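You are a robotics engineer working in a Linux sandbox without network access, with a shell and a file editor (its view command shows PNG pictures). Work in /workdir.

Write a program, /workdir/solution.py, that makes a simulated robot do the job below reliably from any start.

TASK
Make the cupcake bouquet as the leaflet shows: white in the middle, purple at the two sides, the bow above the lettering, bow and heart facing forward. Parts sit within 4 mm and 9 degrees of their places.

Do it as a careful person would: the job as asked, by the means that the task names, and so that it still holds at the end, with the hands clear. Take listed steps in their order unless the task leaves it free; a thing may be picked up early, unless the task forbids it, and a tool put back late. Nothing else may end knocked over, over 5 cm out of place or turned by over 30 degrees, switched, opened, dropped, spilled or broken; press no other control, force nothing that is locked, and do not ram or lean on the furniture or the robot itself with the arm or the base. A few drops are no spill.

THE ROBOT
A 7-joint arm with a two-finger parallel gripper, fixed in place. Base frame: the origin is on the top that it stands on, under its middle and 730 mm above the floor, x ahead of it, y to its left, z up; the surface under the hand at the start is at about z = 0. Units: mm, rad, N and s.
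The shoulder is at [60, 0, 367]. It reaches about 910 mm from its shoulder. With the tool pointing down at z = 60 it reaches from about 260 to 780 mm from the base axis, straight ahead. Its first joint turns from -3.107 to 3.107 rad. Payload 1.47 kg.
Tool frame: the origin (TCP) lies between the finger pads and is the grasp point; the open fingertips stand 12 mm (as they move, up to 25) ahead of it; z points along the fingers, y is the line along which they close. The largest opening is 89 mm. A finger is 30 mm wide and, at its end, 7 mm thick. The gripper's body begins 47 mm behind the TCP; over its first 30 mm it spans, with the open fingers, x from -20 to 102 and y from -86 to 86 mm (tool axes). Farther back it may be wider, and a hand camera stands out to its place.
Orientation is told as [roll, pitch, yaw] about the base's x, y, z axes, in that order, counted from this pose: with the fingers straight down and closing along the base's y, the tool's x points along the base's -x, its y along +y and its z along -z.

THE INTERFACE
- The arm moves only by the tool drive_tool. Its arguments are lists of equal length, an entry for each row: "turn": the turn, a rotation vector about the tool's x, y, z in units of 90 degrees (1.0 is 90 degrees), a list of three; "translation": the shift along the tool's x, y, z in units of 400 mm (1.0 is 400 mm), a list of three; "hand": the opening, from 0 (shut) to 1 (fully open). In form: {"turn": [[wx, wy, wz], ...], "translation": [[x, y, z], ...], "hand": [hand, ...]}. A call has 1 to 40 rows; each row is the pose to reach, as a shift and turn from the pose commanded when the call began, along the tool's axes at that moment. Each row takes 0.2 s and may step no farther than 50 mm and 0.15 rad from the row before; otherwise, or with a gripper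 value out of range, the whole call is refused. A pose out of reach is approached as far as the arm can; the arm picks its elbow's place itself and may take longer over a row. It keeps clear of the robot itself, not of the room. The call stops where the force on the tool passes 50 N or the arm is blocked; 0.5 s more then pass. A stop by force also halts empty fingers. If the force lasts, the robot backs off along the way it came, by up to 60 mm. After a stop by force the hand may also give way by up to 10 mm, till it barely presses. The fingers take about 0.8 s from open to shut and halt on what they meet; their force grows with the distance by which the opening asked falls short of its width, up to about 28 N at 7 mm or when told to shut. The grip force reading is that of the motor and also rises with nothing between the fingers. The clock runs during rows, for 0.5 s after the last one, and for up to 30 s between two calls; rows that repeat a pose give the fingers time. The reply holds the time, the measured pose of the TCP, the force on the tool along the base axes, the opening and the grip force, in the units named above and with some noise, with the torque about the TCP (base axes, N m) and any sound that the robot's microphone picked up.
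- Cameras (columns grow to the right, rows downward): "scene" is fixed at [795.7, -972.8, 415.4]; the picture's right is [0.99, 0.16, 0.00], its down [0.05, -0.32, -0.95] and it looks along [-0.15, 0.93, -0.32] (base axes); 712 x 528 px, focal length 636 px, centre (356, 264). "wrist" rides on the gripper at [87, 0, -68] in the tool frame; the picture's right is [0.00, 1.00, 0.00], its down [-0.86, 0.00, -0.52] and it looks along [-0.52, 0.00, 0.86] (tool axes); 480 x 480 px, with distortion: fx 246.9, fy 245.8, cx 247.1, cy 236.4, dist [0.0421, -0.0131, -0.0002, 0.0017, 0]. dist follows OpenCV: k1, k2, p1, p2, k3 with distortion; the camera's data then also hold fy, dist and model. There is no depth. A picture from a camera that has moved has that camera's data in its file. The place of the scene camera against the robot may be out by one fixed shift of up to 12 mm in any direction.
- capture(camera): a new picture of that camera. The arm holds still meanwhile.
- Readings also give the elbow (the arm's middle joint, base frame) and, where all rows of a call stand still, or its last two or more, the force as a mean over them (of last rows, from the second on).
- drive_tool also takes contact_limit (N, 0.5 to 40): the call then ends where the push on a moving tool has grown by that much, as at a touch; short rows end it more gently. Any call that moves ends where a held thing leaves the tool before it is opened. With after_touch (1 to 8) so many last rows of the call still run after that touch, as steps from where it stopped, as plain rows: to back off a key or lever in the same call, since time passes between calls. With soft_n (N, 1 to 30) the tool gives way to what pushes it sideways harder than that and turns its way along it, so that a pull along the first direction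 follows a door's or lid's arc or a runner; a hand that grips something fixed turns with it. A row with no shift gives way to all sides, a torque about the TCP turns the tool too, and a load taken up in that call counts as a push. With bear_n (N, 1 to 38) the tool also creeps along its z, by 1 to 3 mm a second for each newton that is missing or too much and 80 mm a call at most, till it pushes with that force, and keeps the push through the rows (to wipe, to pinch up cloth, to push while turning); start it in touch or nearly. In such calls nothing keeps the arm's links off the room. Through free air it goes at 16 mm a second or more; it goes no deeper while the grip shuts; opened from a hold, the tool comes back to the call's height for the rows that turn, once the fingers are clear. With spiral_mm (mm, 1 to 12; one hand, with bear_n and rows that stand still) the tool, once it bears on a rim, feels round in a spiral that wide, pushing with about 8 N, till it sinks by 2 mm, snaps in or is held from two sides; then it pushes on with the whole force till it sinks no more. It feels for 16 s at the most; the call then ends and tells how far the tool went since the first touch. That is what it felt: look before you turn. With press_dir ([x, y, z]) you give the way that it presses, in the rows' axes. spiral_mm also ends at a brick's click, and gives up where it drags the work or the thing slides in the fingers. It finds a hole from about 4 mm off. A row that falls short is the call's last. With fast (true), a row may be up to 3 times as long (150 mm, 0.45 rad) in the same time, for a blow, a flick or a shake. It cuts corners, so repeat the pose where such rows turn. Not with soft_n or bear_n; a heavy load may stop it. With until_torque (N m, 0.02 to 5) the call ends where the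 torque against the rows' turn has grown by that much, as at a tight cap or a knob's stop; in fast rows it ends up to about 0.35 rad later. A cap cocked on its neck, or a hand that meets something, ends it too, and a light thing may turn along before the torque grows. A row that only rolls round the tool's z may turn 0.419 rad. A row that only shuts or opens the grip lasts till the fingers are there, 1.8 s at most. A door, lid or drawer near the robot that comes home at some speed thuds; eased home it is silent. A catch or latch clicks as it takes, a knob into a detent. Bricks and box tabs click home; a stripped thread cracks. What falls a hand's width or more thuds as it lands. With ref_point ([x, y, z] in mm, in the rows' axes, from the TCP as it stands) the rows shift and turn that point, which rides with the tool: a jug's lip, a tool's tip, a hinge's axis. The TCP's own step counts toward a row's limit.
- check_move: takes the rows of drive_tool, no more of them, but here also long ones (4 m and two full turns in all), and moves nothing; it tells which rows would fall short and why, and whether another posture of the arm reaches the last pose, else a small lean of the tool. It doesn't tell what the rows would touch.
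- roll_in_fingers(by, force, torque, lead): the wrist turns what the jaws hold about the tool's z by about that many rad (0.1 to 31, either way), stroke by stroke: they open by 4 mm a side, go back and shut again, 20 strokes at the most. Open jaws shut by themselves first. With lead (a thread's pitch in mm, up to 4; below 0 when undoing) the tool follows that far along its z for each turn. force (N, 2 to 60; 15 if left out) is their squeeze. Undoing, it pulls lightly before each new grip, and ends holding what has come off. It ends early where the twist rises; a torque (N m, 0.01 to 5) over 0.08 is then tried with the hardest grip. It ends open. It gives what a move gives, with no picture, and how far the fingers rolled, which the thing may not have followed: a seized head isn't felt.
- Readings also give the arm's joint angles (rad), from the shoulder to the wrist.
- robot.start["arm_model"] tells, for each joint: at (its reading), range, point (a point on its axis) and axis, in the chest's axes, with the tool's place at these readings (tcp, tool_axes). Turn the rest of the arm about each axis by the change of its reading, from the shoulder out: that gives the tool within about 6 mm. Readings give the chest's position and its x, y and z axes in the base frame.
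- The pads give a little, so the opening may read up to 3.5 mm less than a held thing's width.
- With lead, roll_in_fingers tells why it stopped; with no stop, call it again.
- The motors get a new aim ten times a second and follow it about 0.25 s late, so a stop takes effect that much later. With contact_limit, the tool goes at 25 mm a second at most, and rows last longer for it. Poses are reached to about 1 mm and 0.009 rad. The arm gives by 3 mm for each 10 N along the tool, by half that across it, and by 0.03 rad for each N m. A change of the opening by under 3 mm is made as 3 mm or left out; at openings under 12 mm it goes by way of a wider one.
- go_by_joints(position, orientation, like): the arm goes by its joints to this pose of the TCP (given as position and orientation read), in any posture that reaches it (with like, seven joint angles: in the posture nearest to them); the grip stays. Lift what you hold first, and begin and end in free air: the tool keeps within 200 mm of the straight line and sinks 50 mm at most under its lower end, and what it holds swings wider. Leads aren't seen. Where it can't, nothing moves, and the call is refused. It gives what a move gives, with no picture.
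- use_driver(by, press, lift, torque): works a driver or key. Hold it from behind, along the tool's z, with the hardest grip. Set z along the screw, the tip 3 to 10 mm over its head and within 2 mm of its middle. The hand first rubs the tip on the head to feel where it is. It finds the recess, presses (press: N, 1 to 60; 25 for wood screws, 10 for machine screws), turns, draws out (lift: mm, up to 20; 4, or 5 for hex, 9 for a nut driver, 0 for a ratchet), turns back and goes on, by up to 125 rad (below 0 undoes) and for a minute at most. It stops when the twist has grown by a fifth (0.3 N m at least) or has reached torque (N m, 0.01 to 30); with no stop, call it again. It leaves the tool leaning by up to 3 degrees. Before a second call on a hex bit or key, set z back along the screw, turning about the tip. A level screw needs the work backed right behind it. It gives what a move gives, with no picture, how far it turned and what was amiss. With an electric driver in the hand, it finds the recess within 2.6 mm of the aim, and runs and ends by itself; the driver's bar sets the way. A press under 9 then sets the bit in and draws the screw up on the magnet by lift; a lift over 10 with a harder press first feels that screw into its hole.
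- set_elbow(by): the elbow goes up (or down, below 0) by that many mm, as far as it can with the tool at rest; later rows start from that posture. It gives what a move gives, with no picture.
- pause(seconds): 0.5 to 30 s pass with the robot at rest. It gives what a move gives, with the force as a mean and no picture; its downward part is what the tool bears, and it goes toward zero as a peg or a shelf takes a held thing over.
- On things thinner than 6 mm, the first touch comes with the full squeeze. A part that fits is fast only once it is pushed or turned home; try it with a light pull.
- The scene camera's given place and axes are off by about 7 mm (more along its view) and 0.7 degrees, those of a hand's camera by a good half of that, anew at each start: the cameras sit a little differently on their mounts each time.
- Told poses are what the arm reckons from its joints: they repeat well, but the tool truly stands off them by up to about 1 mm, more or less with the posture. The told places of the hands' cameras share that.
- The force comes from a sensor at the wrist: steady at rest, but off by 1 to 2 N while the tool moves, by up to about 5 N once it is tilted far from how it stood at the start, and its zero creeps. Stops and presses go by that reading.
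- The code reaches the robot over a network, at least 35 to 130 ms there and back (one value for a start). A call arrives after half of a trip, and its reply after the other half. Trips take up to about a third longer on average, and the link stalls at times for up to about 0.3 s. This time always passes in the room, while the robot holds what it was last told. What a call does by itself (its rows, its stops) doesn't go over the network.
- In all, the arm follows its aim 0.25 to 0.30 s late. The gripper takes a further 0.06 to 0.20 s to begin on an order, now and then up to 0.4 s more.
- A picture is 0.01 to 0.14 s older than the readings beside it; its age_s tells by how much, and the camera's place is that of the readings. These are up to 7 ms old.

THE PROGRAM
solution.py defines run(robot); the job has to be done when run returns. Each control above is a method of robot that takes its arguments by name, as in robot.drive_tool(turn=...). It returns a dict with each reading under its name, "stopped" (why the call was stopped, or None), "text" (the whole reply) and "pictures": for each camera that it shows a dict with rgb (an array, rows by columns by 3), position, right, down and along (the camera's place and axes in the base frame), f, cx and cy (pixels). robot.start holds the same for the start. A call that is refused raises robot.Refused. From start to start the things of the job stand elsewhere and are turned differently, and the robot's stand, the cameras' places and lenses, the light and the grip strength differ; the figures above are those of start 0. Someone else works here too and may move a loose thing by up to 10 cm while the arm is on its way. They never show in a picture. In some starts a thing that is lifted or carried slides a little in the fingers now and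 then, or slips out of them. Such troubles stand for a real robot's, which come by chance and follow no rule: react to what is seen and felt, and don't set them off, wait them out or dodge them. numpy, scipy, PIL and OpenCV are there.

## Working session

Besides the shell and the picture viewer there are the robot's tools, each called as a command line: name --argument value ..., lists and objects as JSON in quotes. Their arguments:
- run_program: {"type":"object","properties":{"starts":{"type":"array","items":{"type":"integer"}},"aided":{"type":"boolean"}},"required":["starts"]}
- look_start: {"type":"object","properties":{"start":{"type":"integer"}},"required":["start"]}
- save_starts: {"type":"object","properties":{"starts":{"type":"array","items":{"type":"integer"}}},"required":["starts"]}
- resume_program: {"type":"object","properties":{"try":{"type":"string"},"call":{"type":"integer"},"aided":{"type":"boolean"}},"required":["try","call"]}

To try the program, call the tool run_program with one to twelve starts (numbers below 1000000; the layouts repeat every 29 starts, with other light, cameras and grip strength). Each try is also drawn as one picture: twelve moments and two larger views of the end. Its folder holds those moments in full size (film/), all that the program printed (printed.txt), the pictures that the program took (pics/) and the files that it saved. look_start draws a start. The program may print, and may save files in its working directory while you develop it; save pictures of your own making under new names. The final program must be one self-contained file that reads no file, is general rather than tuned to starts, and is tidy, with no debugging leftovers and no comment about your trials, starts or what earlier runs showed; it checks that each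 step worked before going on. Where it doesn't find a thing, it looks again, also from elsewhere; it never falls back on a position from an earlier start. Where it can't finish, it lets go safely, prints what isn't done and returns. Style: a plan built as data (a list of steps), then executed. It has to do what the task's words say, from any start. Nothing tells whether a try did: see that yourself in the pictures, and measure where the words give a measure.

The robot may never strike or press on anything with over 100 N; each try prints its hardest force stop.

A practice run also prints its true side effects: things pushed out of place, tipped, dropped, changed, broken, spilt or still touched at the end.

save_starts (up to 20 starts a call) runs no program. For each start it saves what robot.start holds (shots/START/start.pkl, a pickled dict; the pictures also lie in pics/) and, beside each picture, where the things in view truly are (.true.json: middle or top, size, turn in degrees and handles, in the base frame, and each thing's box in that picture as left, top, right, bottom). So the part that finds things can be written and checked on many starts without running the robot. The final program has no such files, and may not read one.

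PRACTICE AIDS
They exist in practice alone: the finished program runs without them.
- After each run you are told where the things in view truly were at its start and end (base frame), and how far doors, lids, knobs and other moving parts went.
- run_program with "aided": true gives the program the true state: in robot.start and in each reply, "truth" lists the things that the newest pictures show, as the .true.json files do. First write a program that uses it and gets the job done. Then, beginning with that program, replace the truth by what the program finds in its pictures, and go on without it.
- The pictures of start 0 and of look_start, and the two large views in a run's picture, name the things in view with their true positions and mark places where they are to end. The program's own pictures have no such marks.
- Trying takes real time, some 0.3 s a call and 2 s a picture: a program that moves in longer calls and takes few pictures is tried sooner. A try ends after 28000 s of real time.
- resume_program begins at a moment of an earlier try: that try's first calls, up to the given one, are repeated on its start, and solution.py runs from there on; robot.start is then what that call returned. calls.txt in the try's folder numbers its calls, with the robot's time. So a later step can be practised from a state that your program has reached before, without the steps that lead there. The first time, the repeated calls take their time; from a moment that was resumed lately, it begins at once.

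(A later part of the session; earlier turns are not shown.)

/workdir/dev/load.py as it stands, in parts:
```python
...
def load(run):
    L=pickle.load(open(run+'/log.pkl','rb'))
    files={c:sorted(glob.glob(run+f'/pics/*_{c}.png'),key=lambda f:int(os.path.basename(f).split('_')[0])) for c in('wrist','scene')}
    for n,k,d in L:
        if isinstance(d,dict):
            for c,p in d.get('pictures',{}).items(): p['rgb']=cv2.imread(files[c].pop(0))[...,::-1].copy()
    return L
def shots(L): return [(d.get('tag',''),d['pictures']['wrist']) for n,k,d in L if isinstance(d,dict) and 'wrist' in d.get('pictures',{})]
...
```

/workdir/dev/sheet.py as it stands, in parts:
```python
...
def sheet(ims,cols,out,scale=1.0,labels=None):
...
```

```bash
cd /workdir && cat dev/e5.py dev/rec.py dev/load.py dev/cam0.py dev/m1.py dev/world0.py dev/sheet.py
```

```text
def run(robot):
    r=Rec(robot)
    try: collect(r)
    finally: r.save()
def collect(r):
    t0=_time.time()
    rng=np.random.default_rng(int(r.start['position'][0]*10))
    d=r.start; w=d['pictures']['wrist']
    tool=pose(d['position'],Rotation.from_euler('xyz',d['orientation']).as_matrix()@DOWN_AXES)
    mount=inv(tool)@pose(w['position'],Rotation.from_matrix(np.c_[w['right'],w['down'],w['along']]).as_matrix())
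    truth={}
    state={'q':np.array(d['joint angles'])}
    def note(d):
        for t in d.get('truth',[]): truth[(t['name'],round(t['centre'][0]/15),round(t['centre'][1]/15))]=t
    note(d)
    def jgo(T):
        q=postures([T],samples=360)[0]
        if np.isnan(q[0]): print('noik',T[:3,3]); return False
        try: d=r.go_by_joints(position=T[:3,3].tolist(),orientation=Rotation.from_matrix(T[:3,:3]@DOWN_AXES).as_euler('xyz').tolist(),like=q.tolist())
        except r.Refused as e: print('refused',r.tag,T[:3,3].round(),state['q'],q.round(2),e); return False
        state['q']=np.array(d['joint angles'])
        if d['stopped'] or np.abs(q-d['joint angles']).max()>.2: print(r.tag,d['stopped'],q.round(2),d['joint angles'])
        return True
    def cam(place,look,up): 
        A=axes_along(look,np.cross(-np.asarray(up,float),look)); return pose(place,A)@inv(mount)
    azs=np.radians([-100,-55,-10,35,80])
    if math.atan2(tool[1,3],tool[0,3]-60)>0: azs=azs[::-1]
    r.tag='up'; a=math.atan2(tool[1,3],tool[0,3]-60); u=about(2,a)@X
    jgo(pose(SHOULDER*X+u*420+Z*420,axes_along(-Z,u)))
    for az,(rad,z,t) in [(a,(480,470,-26)) for a in azs]+[(a,(500,540,3)) for a in azs[::-1]]:
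        u=about(2,az)@X; r.tag='survey'
        if jgo(cam(SHOULDER*X+u*rad+Z*z,u*math.sin(t*DEG)-Z*math.cos(t*DEG),u)): note(r.capture(camera='wrist'))
    solids=list(STAND)
    for t in truth.values():
        T=pose(t['centre'],about(2,t['yaw']*DEG))
        if t['name']=='leaflet': solids.append(Solid(T@pose((0,-15,0),about(0,-31*DEG)),np.array([215,10,160]),False))
        else: solids.append(Solid(T,np.array(t['size'])/2,False))
    H=hand_balls(89)
    def look(tag,c,dist,off,tries=150,pref=None):
        Ts=[]
        for _ in range(tries):
            a,b=rng.uniform(0,6.28,2)
            if pref is not None: a=pref[0]+rng.normal()*.3; b=pref[1]+rng.normal()*.2
            l=about(2,a)@X*math.sin(off*DEG)-Z*math.cos(off*DEG)
            Ts.append(cam(c-l*dist,l,about(2,b)@X))
        Ts=np.array(Ts); q=postures(Ts); Hs=Ts.copy(); Hs[:,2,3]=np.maximum(330,Hs[:,2,3]); qh=postures(Hs)
        ok=np.isfinite(q[:,0])&np.isfinite(qh[:,0]); Ts,Hs,q,qh=Ts[ok],Hs[ok],q[ok],qh[ok]
        if not len(q): print('skip',tag); return
        gap=np.min([clearance(*robot_balls(q+(qh-q)*s,H),solids) for s in (0,.25,.5,.75,1)],0)
        cost=awkwardness(q)+awkwardness(qh)+(3 if pref is None else 0)*Ts[:,2,2]+100*(gap<22)+100*(np.abs(q-qh).max(1)>1.2)
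        i=cost.argmin()
        if cost[i]>50: print('skip',tag); return
        r.tag=tag
        if jgo(Hs[i]) and jgo(Ts[i]): note(r.capture(camera='wrist')); jgo(Hs[i])
    things=list(truth.values())
    pot=[t for t in things if 'pot' in t['name']][0]; c=np.r_[pot['centre'][:2],100]; a=math.atan2(c[1],c[0]-60)
    for dist,off,pref in [(170,0,(0,a)),(170,25,(a+math.pi,a)),(170,22,(a+1.05,a-2.1)),(170,22,(a-1.05,a+2.1)),(280,10,(a+math.pi,a))]: look('pot',c,dist,off,40,pref)
    r.drive_tool(turn=[[0,0,0]],translation=[[0,0,0]],hand=[64/89])
    seen=[]
    for t in things:
        c=np.array(t['centre']); n=t['name']
        if any(norm(c-s)<20 for s in seen): continue
        if t['tilt']>3 and 'cup' in n or 'white' in n or 'bow' in n or 'heart' in n or ('cup' in n and 'board' not in n and rng.random()<.15):
            seen.append(c.copy())
            if 'pick' in n: c[2]=t['foot_top_z'][1]-30
            look(n,c,175,rng.uniform(25,40))
    print('real',_time.time()-t0)
import pickle as _pk, time as _time
class Rec:
    def __init__(s,r):
        s._r=r; s.Refused=r.Refused; s.start=r.start; s.log=[('start',{},s._strip(r.start))]; s.tag=''; s.truth={}
    def _strip(s,d):
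        return {k:({c:{a:b for a,b in p.items() if a!='rgb'} for c,p in v.items()} if k=='pictures' else v) for k,v in d.items()}
    def __getattr__(s,n):
        def f(**k):
            try: d=getattr(s._r,n)(**k)
            except s.Refused as e:
                s.log.append((n,k,str(e))); raise
            e=s._strip(d); e['tag']=s.tag; s.log.append((n,k,e)); return d
        return f
    def save(s): _pk.dump(s.log,open('log.pkl','wb'))
import pickle,glob,cv2,numpy as np,sys,json,os
sys.path.insert(0,'/workdir/dev')
from sheet import sheet
np.set_printoptions(precision=2,suppress=True,linewidth=170)
def load(run):
    L=pickle.load(open(run+'/log.pkl','rb'))
    files={c:sorted(glob.glob(run+f'/pics/*_{c}.png'),key=lambda f:int(os.path.basename(f).split('_')[0])) for c in('wrist','scene')}
    for n,k,d in L:
        if isinstance(d,dict):
            for c,p in d.get('pictures',{}).items(): p['rgb']=cv2.imread(files[c].pop(0))[...,::-1].copy()
    return L
def shots(L): return [(d.get('tag',''),d['pictures']['wrist']) for n,k,d in L if isinstance(d,dict) and 'wrist' in d.get('pictures',{})]
if __name__=='__main__':
    S=shots(load(sys.argv[1])); idx=[i for i in eval(sys.argv[2]) if i<len(S)]
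    sheet([S[i][1]['rgb'] for i in idx],int(sys.argv[3]),'/workdir/v/s.png',float(sys.argv[4]),[f'{i%len(S)} {S[i][0]}' for i in idx])
import numpy as np,cv2,pickle,sys
from scipy.spatial.transform import Rotation as Rot
from scipy.optimize import least_squares
from scipy import ndimage as ndi
sys.path.insert(0,'/workdir/dev')
from sheet import sheet
np.set_printoptions(precision=2,suppress=True,linewidth=170)
exec(open('/workdir/dev/base0.py').read()); exec(open('/workdir/dev/kin0.py').read())
class V:
    def __init__(s,pic,corr=np.zeros(6)):
        s.pic=pic; s.rgb=pic['rgb']; s.R0=Rot.from_matrix(np.c_[pic['right'],pic['down'],pic['along']]).as_matrix(); s.p0=np.array(pic['position'],float)
        s.K=np.array([[pic['f'],0,pic['cx']],[0,pic.get('fy',pic['f']),pic['cy']],[0,0,1]]); s.D=np.array(pic.get('dist',np.zeros(5)),float); s.set(corr)
    def set(s,c):
        s.R=s.R0@Rot.from_rotvec(c[3:6]).as_matrix(); s.p=s.p0+s.R0@c[:3]; s.fs=1+(c[6] if len(c)>6 else 0); return s
    def proj(s,P):
        c=(np.asarray(P,float)-s.p)@s.R; x,y=c[...,0]/c[...,2],c[...,1]/c[...,2]; r=x*x+y*y; k1,k2,p1,p2,k3=s.D
        g=1+k1*r+k2*r*r
        return np.stack([s.fs*s.K[0,0]*(x*g+2*p1*x*y+p2*(r+2*x*x))+s.K[0,2],s.fs*s.K[1,1]*(y*g+p1*(r+2*y*y)+2*p2*x*y)+s.K[1,2]],-1)
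    def ray(s,uv):
        n=cv2.undistortPoints(np.asarray(uv,float).reshape(-1,1,2),s.K,s.D).reshape(-1,2); d=np.c_[n,np.ones(len(n))]@s.R.T
        return d/np.linalg.norm(d,axis=1)[:,None]
    def plane(s,uv,p,n=(0,0,1.)):
        d=s.ray(uv); n=np.array(n,float); return s.p+d*(((np.array(p)-s.p)@n)/(d@n))[:,None]
    def rect(s,o,ex,ey,w,h,res):
        X,Y=np.meshgrid(np.arange(-w,w,res),np.arange(-h,h,res))
        uv=s.proj(np.array(o)+X[...,None]*np.array(ex)+Y[...,None]*np.array(ey)).astype(np.float32)
        return cv2.remap(s.rgb,uv[...,0],uv[...,1],cv2.INTER_CUBIC)
def overlay(v,curves,c,half=130,k=4,gain=1):
    u=v.proj(c); M=np.array([[k,0,-(u[0]-half)*k],[0,k,-(u[1]-half)*k]],float)
    im=cv2.warpAffine(v.rgb,M,(int(2*half*k),)*2,flags=cv2.INTER_CUBIC)
    im=np.clip(im*float(gain),0,255).astype(np.uint8)
    for C in curves:
        for x,y in v.proj(C).reshape(-1,2)@M[:,:2].T+M[:,2]:
            if 0<=x<im.shape[1]-1 and 0<=y<im.shape[0]-1: im[int(x*0+y):int(y)+2,int(x):int(x)+2]=(255,60,60)
    return im
def circle(c,n,r,m=40):
    F=frame(n,[1,.01,.02]); t=np.arange(m)*2*np.pi/m
    return np.array(c)+r*(np.cos(t)[:,None]*F[:,0]+np.sin(t)[:,None]*F[:,1])
exec(open('/workdir/dev/cam0.py').read())
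S=pickle.load(open('runs/003_start0/shots.pkl','rb'))
vs=[V(s['pic']) for s in S[1:]]
c=np.array([533,-34,0.]); Rp=rz(np.radians(-42))
def model(rr,zr,zc,yb,zb,yh,zh):
    return np.array([[0,0,zc]]+[[rr*np.cos(t),rr*np.sin(t),zr] for t in np.arange(6)*np.pi/3]+[[0,-yb,zb],[0,yh,zh]])
P=model(68,108,118,82,98,68,108)@Rp.T+c
def holes(v):
    g=v.rgb[...,1].astype(np.float32); g=cv2.GaussianBlur(g,(0,0),.7)
    n,l,st,ce=cv2.connectedComponentsWithStats((g<22).astype(np.uint8))
    return ce[1:][(st[1:,4]>4)&(st[1:,4]<400)]
H=[holes(v) for v in vs]
corr=np.zeros(7)
for it,th in enumerate([14,8,4]):
    obs=[]
    for i,v in enumerate(vs):
        U=v.set(corr).proj(P)
        for j,u in enumerate(U):
            d=np.linalg.norm(H[i]-u,axis=1)
            if len(d) and d.min()<th: obs.append((i,j,H[i][d.argmin()]))
    def f(x):
        Q=x[7:].reshape(-1,3); U=[v.set(x[:7]).proj(Q) for v in vs]
        return np.r_[np.concatenate([U[i][j]-u for i,j,u in obs]),x[:3]/10,x[3:7]/.02,(Q-P).ravel()/100]
    r=least_squares(f,np.r_[corr,P.ravel()],loss='soft_l1',f_scale=.5); corr=r.x[:7];P=r.x[7:].reshape(-1,3)
    print(len(obs),np.sqrt(np.mean(r.fun[:2*len(obs)]**2)),corr[:3],np.degrees(corr[3:6]),corr[6])
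L=(P-c)@Rp; print(np.c_[L,np.hypot(*(L-L[0])[:,:2].T),np.degrees(np.arctan2(L[:,1]-L[0,1],L[:,0]-L[0,0]))])
pickle.dump((corr,P),open('v/m1.pkl','wb'))
sheet([overlay(vs[i].set(corr),[P],P[0],125,3.6,1.6) for i in (0,7)],2,'v/s.png')
Solid = namedtuple('Solid', 'pose half round')
def box(lo,hi):
    lo,hi=np.array(lo,float),np.array(hi,float); return Solid(pose((lo+hi)/2),(hi-lo)/2,False)
def post(r,z0,z1,x=0,y=0): return Solid(pose((x,y,(z0+z1)/2)),np.array([r,r,(z1-z0)/2]),True)
STAND=[box((-130,-126,85),(141,216,119)),post(112,0,85),post(64,119,135,60),post(50,135,300,60),post(80,300,430,60),post(32,119,1500,-100,170)]
def clearance(centres,radii,solids):
    gap=centres[...,2]-radii
    for s in solids:
        d=np.abs((centres-s.pose[:3,3])@s.pose[:3,:3])
        d=np.stack([np.hypot(d[...,0],d[...,1])-s.half[0],d[...,2]-s.half[2]],-1) if s.round else d-s.half
        gap=np.minimum(gap,norm(np.maximum(d,0),axis=-1)+np.minimum(d.max(-1),0)-radii)
    return gap.min(-1)
import sys,pickle,numpy as np,cv2
def sheet(ims,cols,out,scale=1.0,labels=None):
    ims=[cv2.resize(i,None,fx=scale,fy=scale,interpolation=cv2.INTER_CUBIC) for i in ims]
    h=max(i.shape[0] for i in ims); w=max(i.shape[1] for i in ims)
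    rows=-(-len(ims)//cols); M=np.zeros((rows*h,cols*w,3),np.uint8)
    for k,i in enumerate(ims):
        i=np.ascontiguousarray(i)
        cv2.putText(i,str(labels[k] if labels else k),(4,14),0,0.5,(255,255,0),1)
        M[k//cols*h:k//cols*h+i.shape[0],k%cols*w:k%cols*w+i.shape[1]]=i
    cv2.imwrite(out,M[...,::-1])
if __name__=='__main__':
    S=pickle.load(open(sys.argv[1]+'/shots.pkl','rb'))
    idx=eval(sys.argv[2]) if len(sys.argv)>2 else range(len(S))
    idx=[i for i in idx if i<len(S)]
    sheet([S[i]['pic']['rgb'] for i in idx],int(sys.argv[3]) if len(sys.argv)>3 else 4,'/workdir/v/s.png',float(sys.argv[4]) if len(sys.argv)>4 else 1,[f"{i} {S[i]['tag']}" for i in idx])
```

View /workdir/start0/pics/000_scene.png

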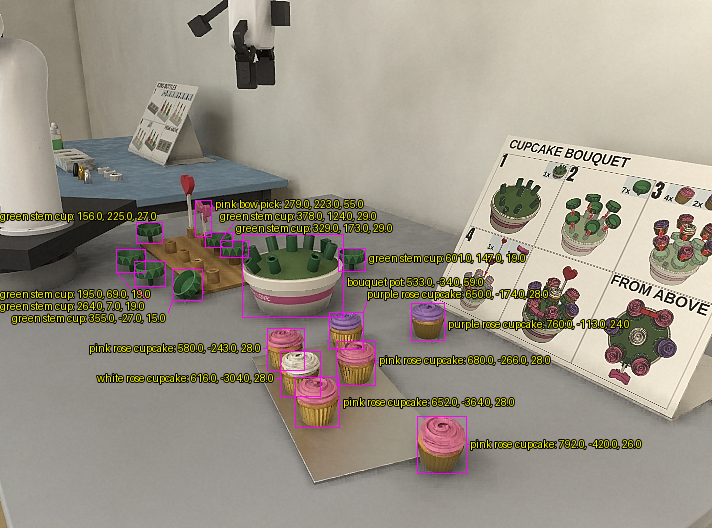

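```bash
cd /workdir && python3 dev/load.py runs/008_start0 "range(1,13)" 4 0.85; cat shots/0/pics/*scene*.true.json | head -60; ls runs
```

```text
{"time_s": 0.0, "things": [{"name": "bouquet pot", "centre": [533.0, -34.0, 59.0], "size": [162.0, 168.0, 118.0], "yaw": -42.0, "tilt": 0, "foot_top_z": [0.0, 118.0], "box": [242, 234, 343, 317]}, {"name": "green stem cup", "centre": [156.0, 225.0, 27.0], "size": [50.0, 50.0, 37.0], "yaw": -65.0, "tilt": 0, "foot_top_z": [8.0, 45.0], "box": [136, 222, 162, 243]}, {"name": "green stem cup", "centre": [195.0, 69.0, 19.0], "size": [50.0, 50.0, 37.0], "yaw": 160.0, "tilt": 0, "foot_top_z": [0.0, 37.0], "box": [116, 249, 145, 272]}, {"name": "green stem cup", "centre": [329.0, 173.0, 29.0], "size": [50.0, 50.0, 37.0], "yaw": -45.0, "tilt": 0, "foot_top_z": [10.0, 47.0], "box": [205, 232, 232, 247]}, {"name": "green stem cup", "centre": [264.0, 7.0, 19.0], "size": [50.0, 50.0, 37.0], "yaw": 113.0, "tilt": 0, "foot_top_z": [0.0, 37.0], "box": [134, 261, 165, 286]}, {"name": "green stem cup", "centre": [355.0, -27.0, 15.0], "size": [50.0, 50.0, 37.0], "yaw": 151.0, "tilt": 45, "foot_top_z": [-19.0, 49.0], "box": [172, 269, 202, 300]}, {"name": "green stem cup", "centre": [601.0, 147.0, 19.0], "size": [50.0, 50.0, 37.0], "yaw": 73.0, "tilt": 0, "foot_top_z": [0.0, 37.0], "box": [338, 248, 365, 271]}, {"name": "green stem cup", "centre": [378.0, 124.0, 29.0], "size": [50.0, 50.0, 37.0], "yaw": -45.0, "tilt": 0, "foot_top_z": [10.0, 47.0], "box": [220, 240, 248, 257]}, {"name": "white rose cupcake", "centre": [616.0, -304.0, 28.0], "size": [50.0, 50.0, 48.0], "yaw": -149.0, "tilt": 0, "foot_top_z": [4.0, 52.0], "box": [280, 351, 320, 396]}, {"name": "purple rose cupcake", "centre": [760.0, -113.0, 24.0], "size": [50.0, 50.0, 48.0], "yaw":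 64.0, "tilt": 0, "foot_top_z": [0.0, 48.0], "box": [411, 303, 444, 340]}, {"name": "pink rose cupcake", "centre": [580.0, -243.0, 28.0], "size": [50.0, 50.0, 48.0], "yaw": -55.0, "tilt": 0, "foot_top_z": [4.0, 52.0], "box": [267, 328, 304, 370]}, {"name": "pink rose cupcake", "centre": [792.0, -420.0, 26.0], "size": [50.0, 50.0, 48.0], "yaw": -169.0, "tilt": 8, "foot_top_z": [-2.0, 54.0], "box": [417, 416, 466, 473]}, {"name": "purple rose cupcake", "centre": [650.0, -174.0, 28.0], "size": [50.0, 50.0, 48.0], "yaw": 1.0, "tilt": 0, "foot_top_z": [4.0, 52.0], "box": [329, 312, 363, 349]}, {"name": "pink rose cupcake", "centre": [652.0, -364.0, 28.0], "size": [50.0, 50.0, 48.0], "yaw": 86.0, "tilt": 0, "foot_top_z": [4.0, 52.0], "box": [295, 377, 339, 427]}, {"name": "pink rose cupcake", "centre": [680.0, -266.0, 28.0], "size": [50.0, 50.0, 48.0], "yaw": 133.0, "tilt": 0, "foot_top_z": [4.0, 52.0], "box": [336, 341, 375, 385]}, {"name": "pink bow pick", "centre": [279.0, 223.0, 55.0], "size": [56.0, 14.0, 93.0], "yaw": -45.0, "tilt": 0, "foot_top_z": [8.0, 101.0], "box": [195, 200, 211, 236]}]}003_start0
004_start12
005_start0
006_start0
007_start11
007_start28
008_start0
008_start10
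008_start13
008_start16
008_start18
008_start2
008_start20
008_start25
008_start4
008_start8
```

View /workdir/v/s.png

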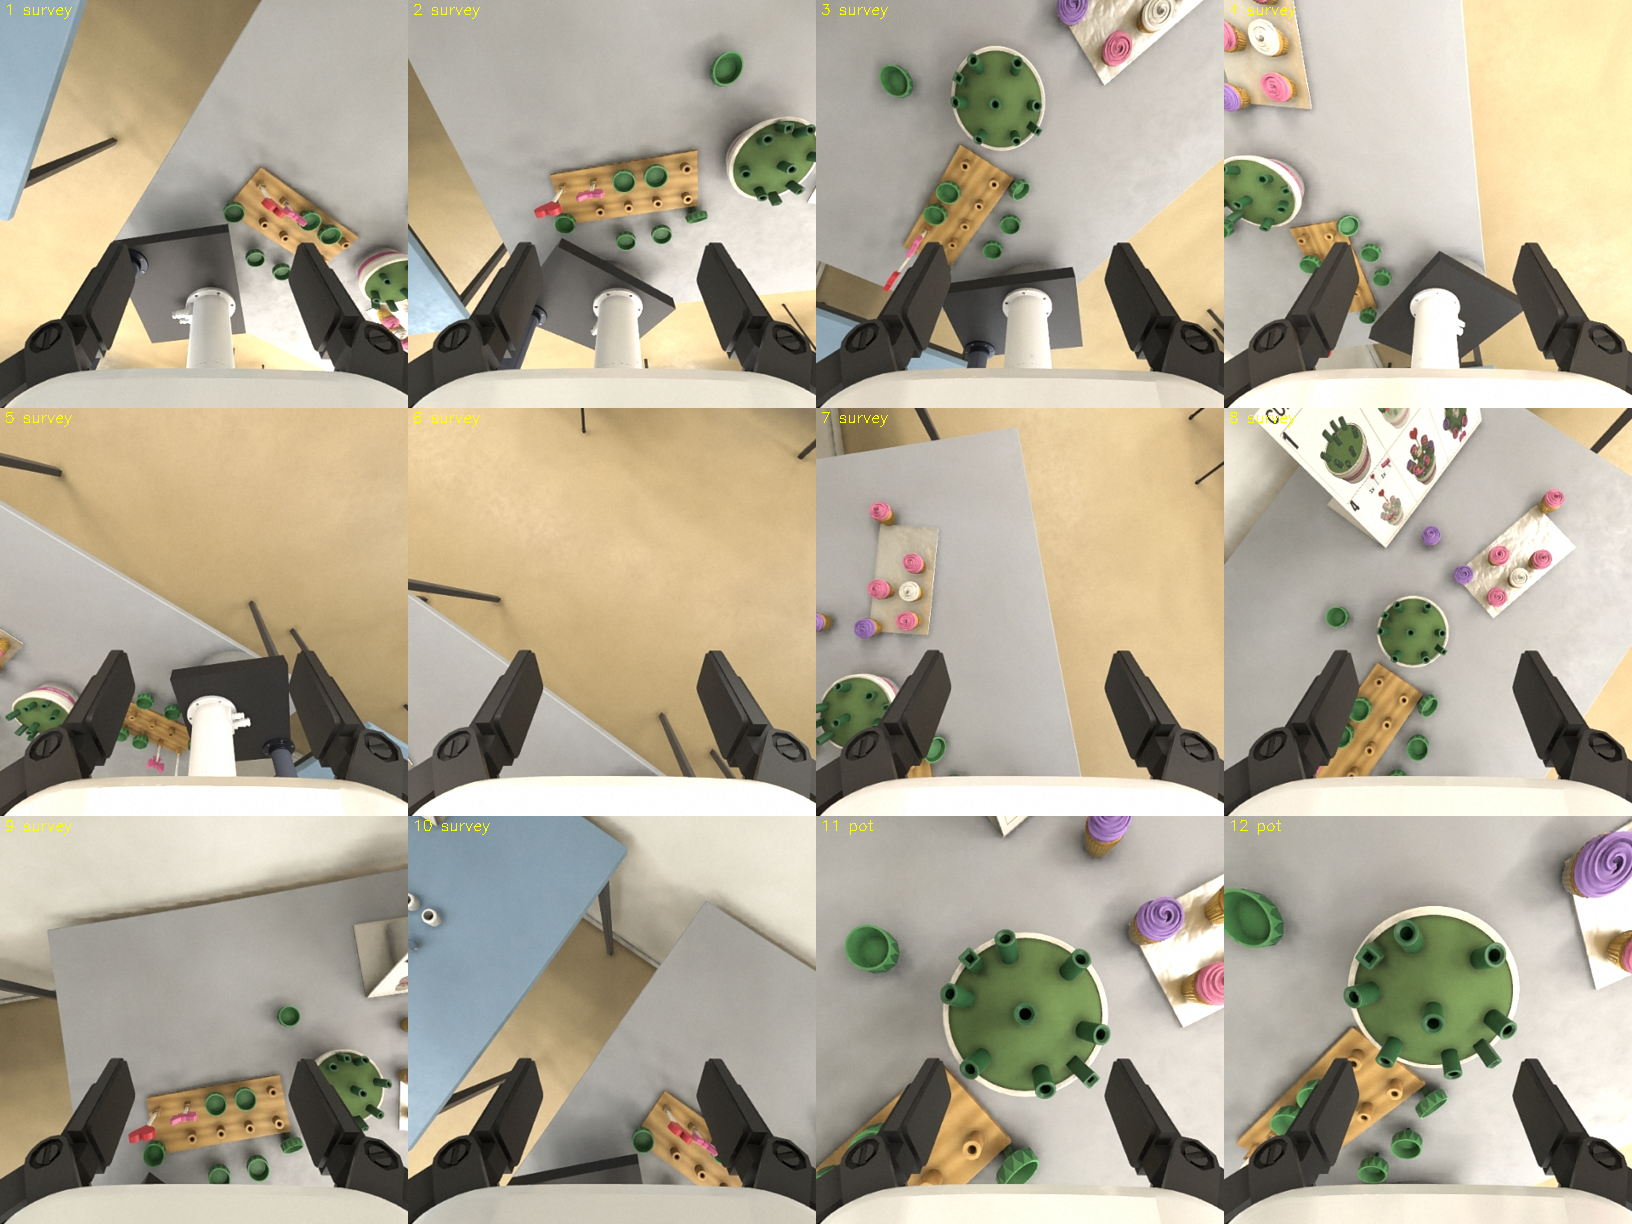

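```bash
cd /workdir && python3 dev/load.py runs/008_start0 "range(15,27)" 4 0.9; cp v/s.png v/a.png; python3 dev/sheet.py runs/005_start0 "range(0,12)" 4 0.9; cp v/s.png v/b.png; python3 dev/sheet.py runs/006_start0 "range(0,20)" 5 0.7; cp v/s.png v/c.png
```

```text
(no output)
```

View /workdir/v/a.png

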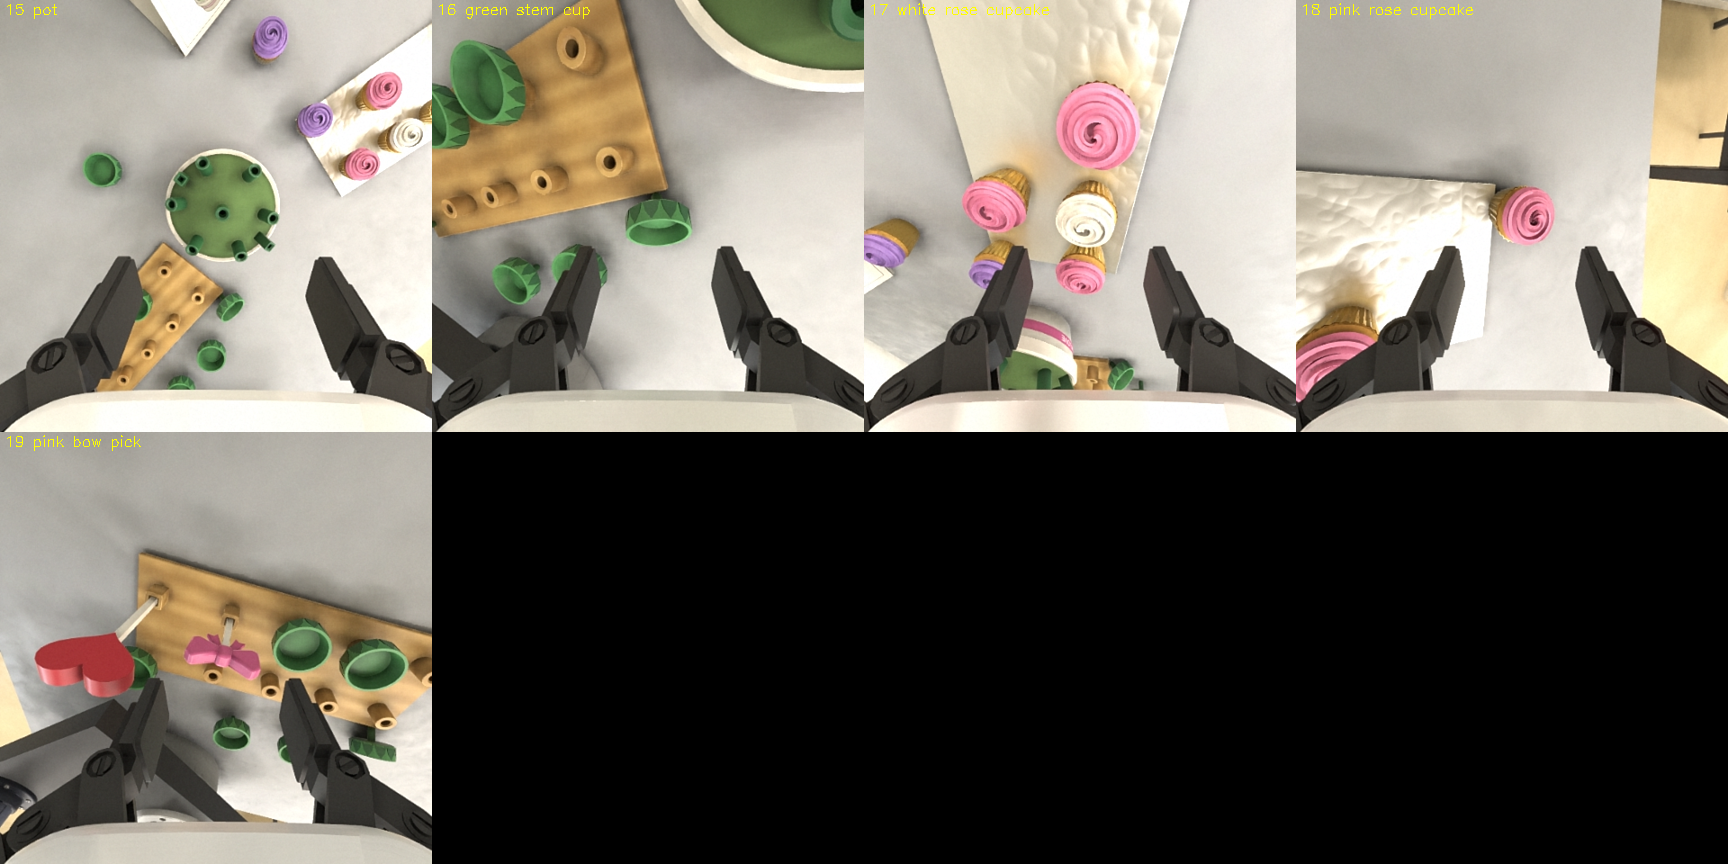

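View /workdir/v/b.png

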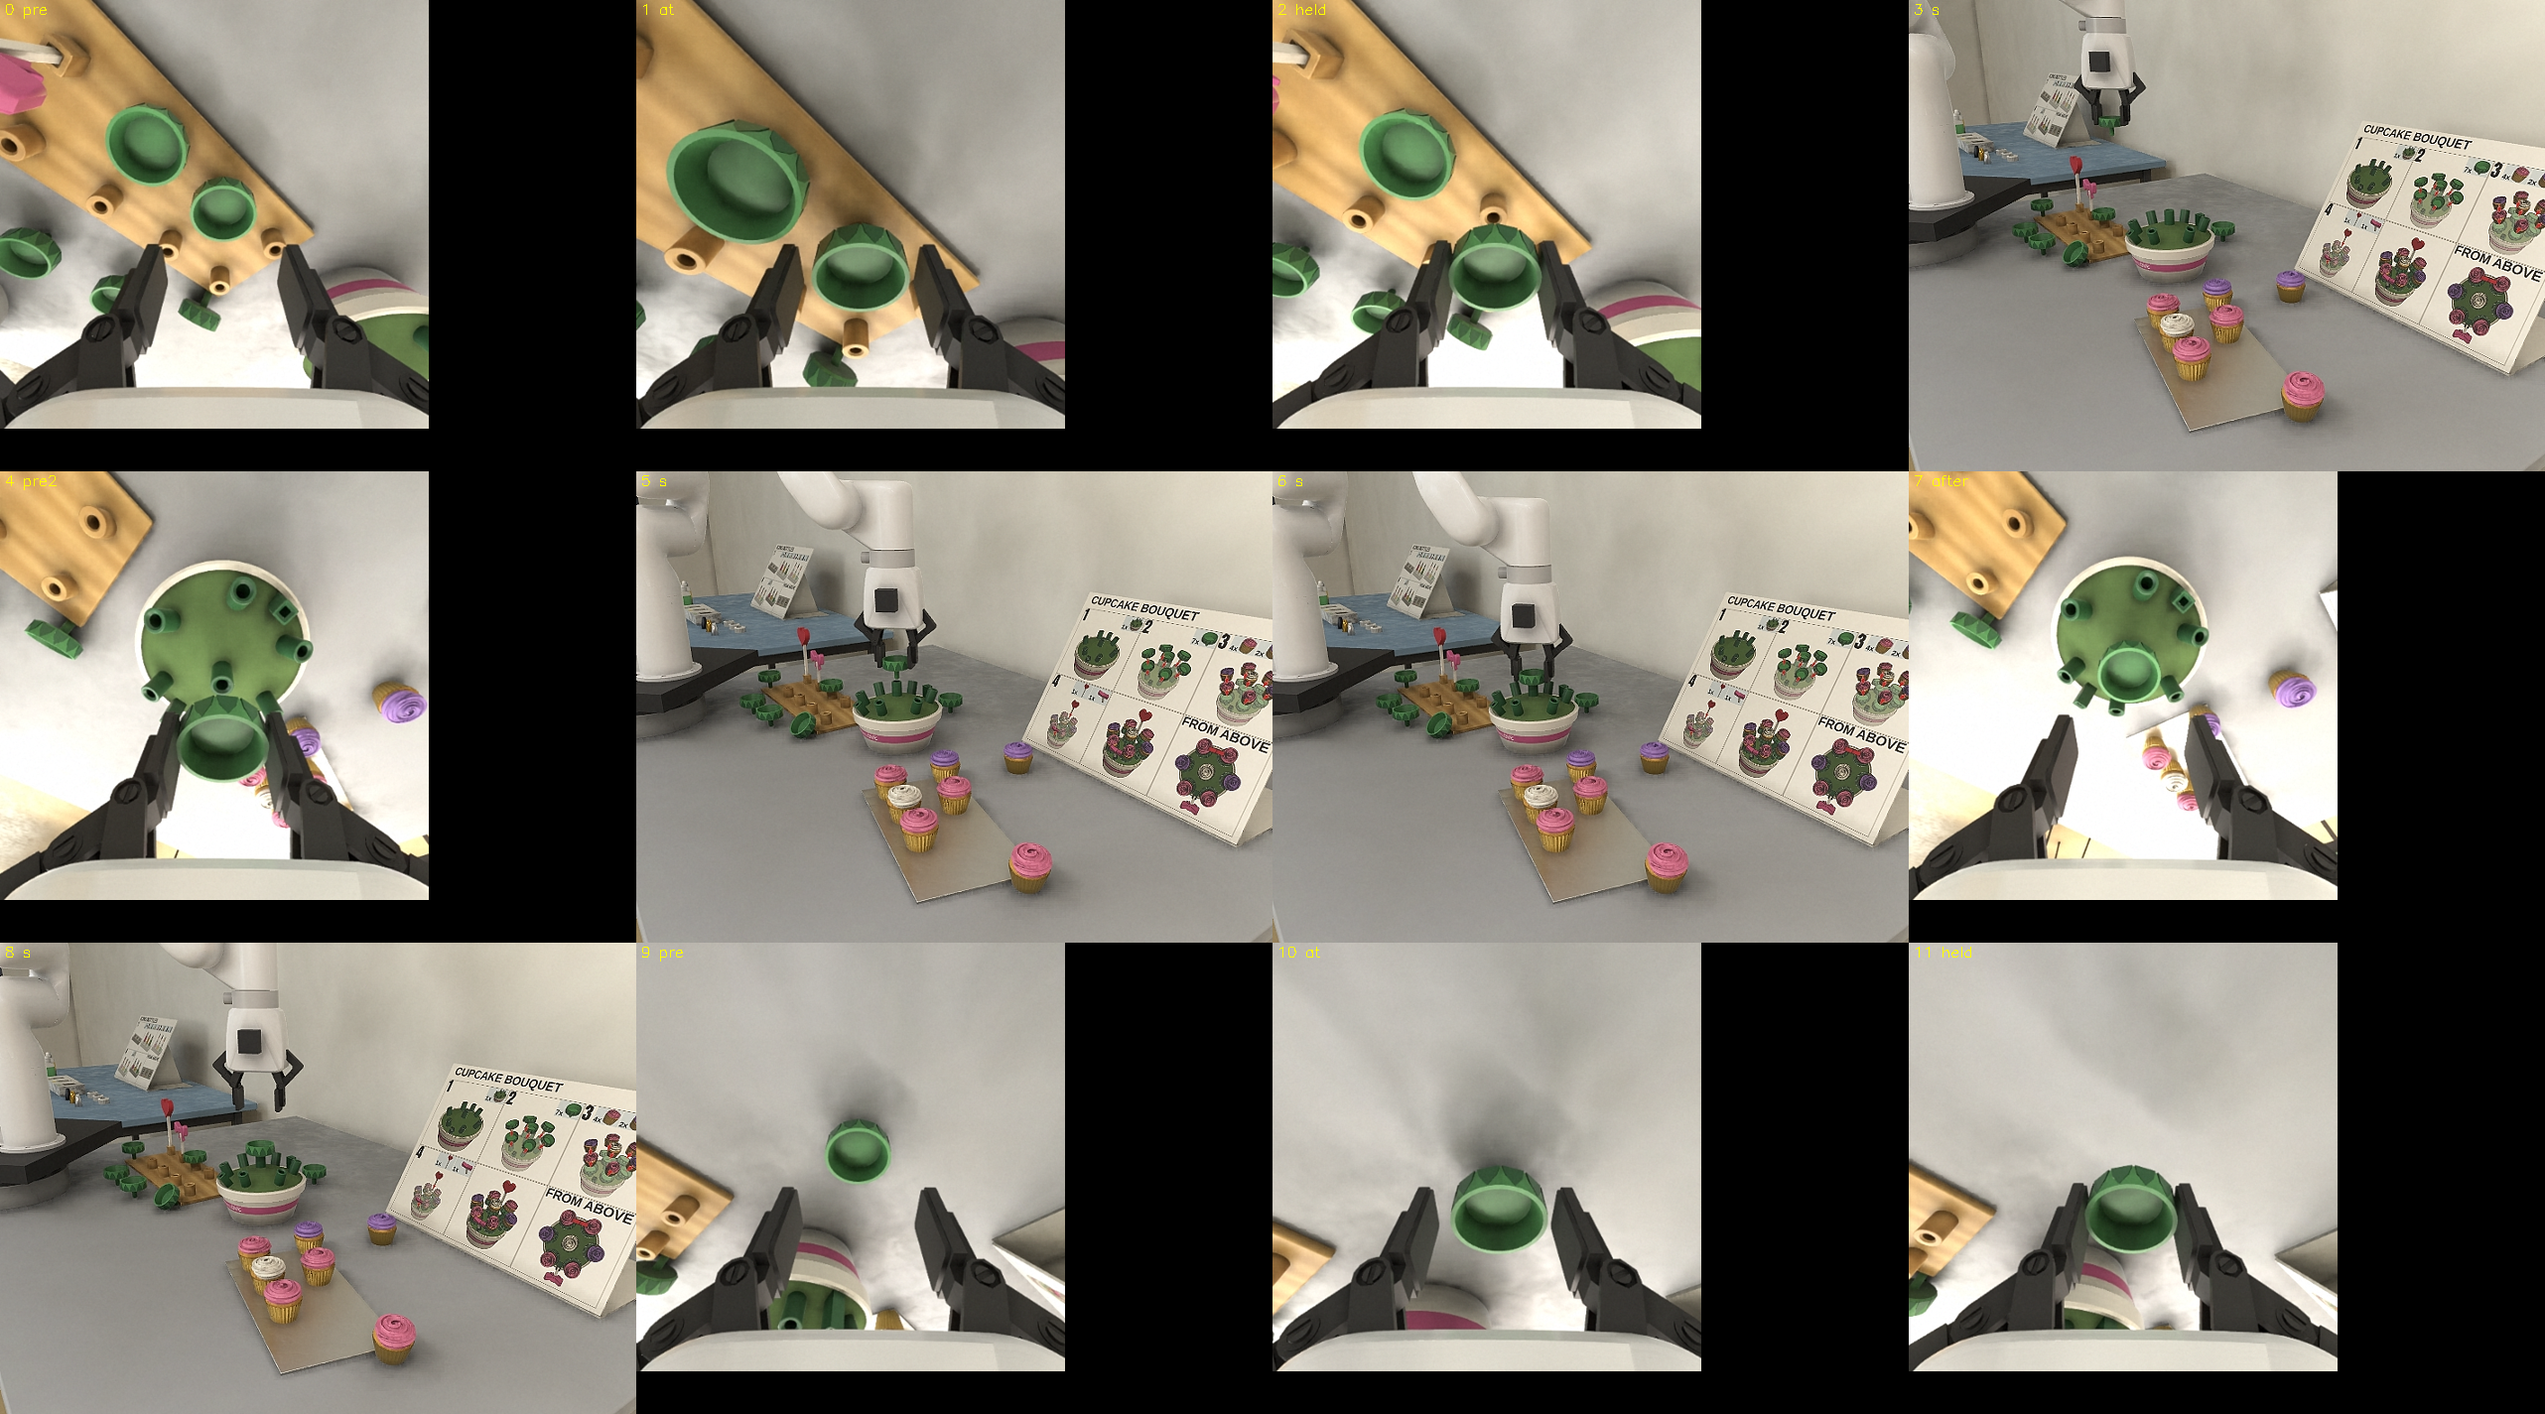

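View /workdir/v/c.png

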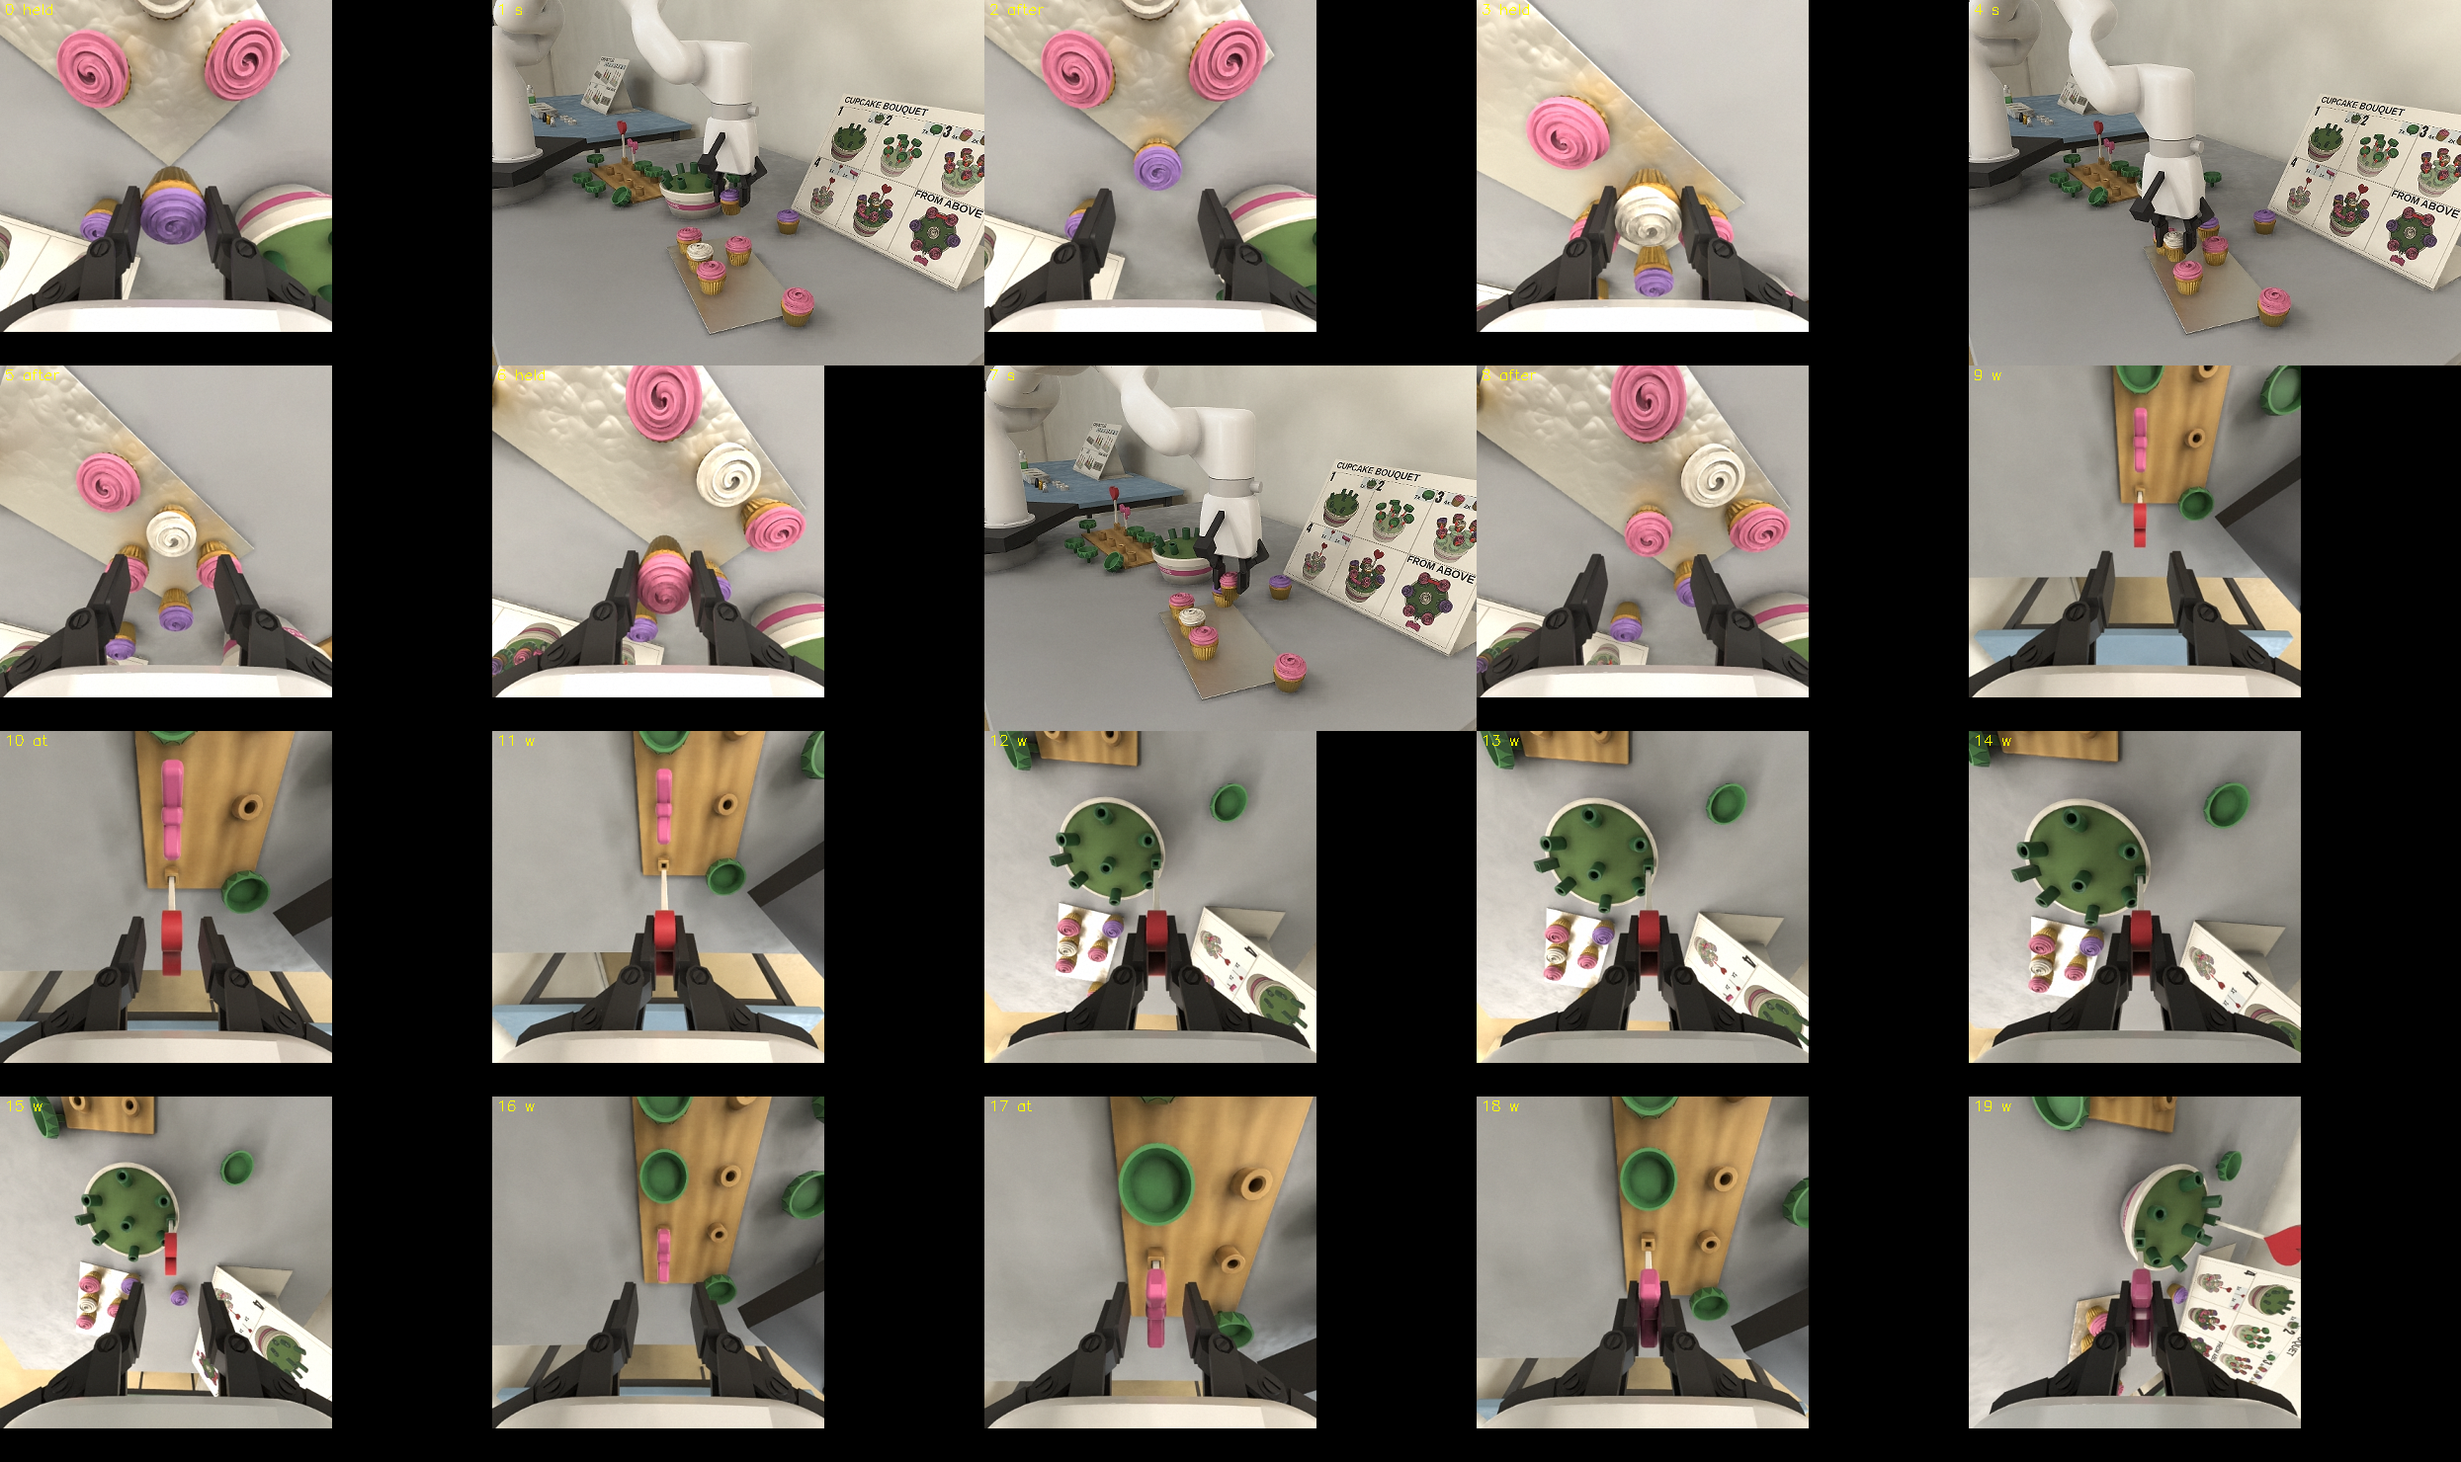

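```bash
cd /workdir && cat > dev/c1.py <<'E'
import sys,glob; sys.path.insert(0,'dev')
from load import *
ims=[];lab=[]
for r in sorted(glob.glob('runs/00[78]*')):
    S=shots(load(r)); 
    i=[k for k,(t,p) in enumerate(S) if t=='pot'][-1]
    ims.append(S[i][1]['rgb'][:400]); lab.append(r[5:])
sheet(ims,4,'v/s.png',.8,lab)
E
python3 dev/c1.py
```

```text
(no output)
```

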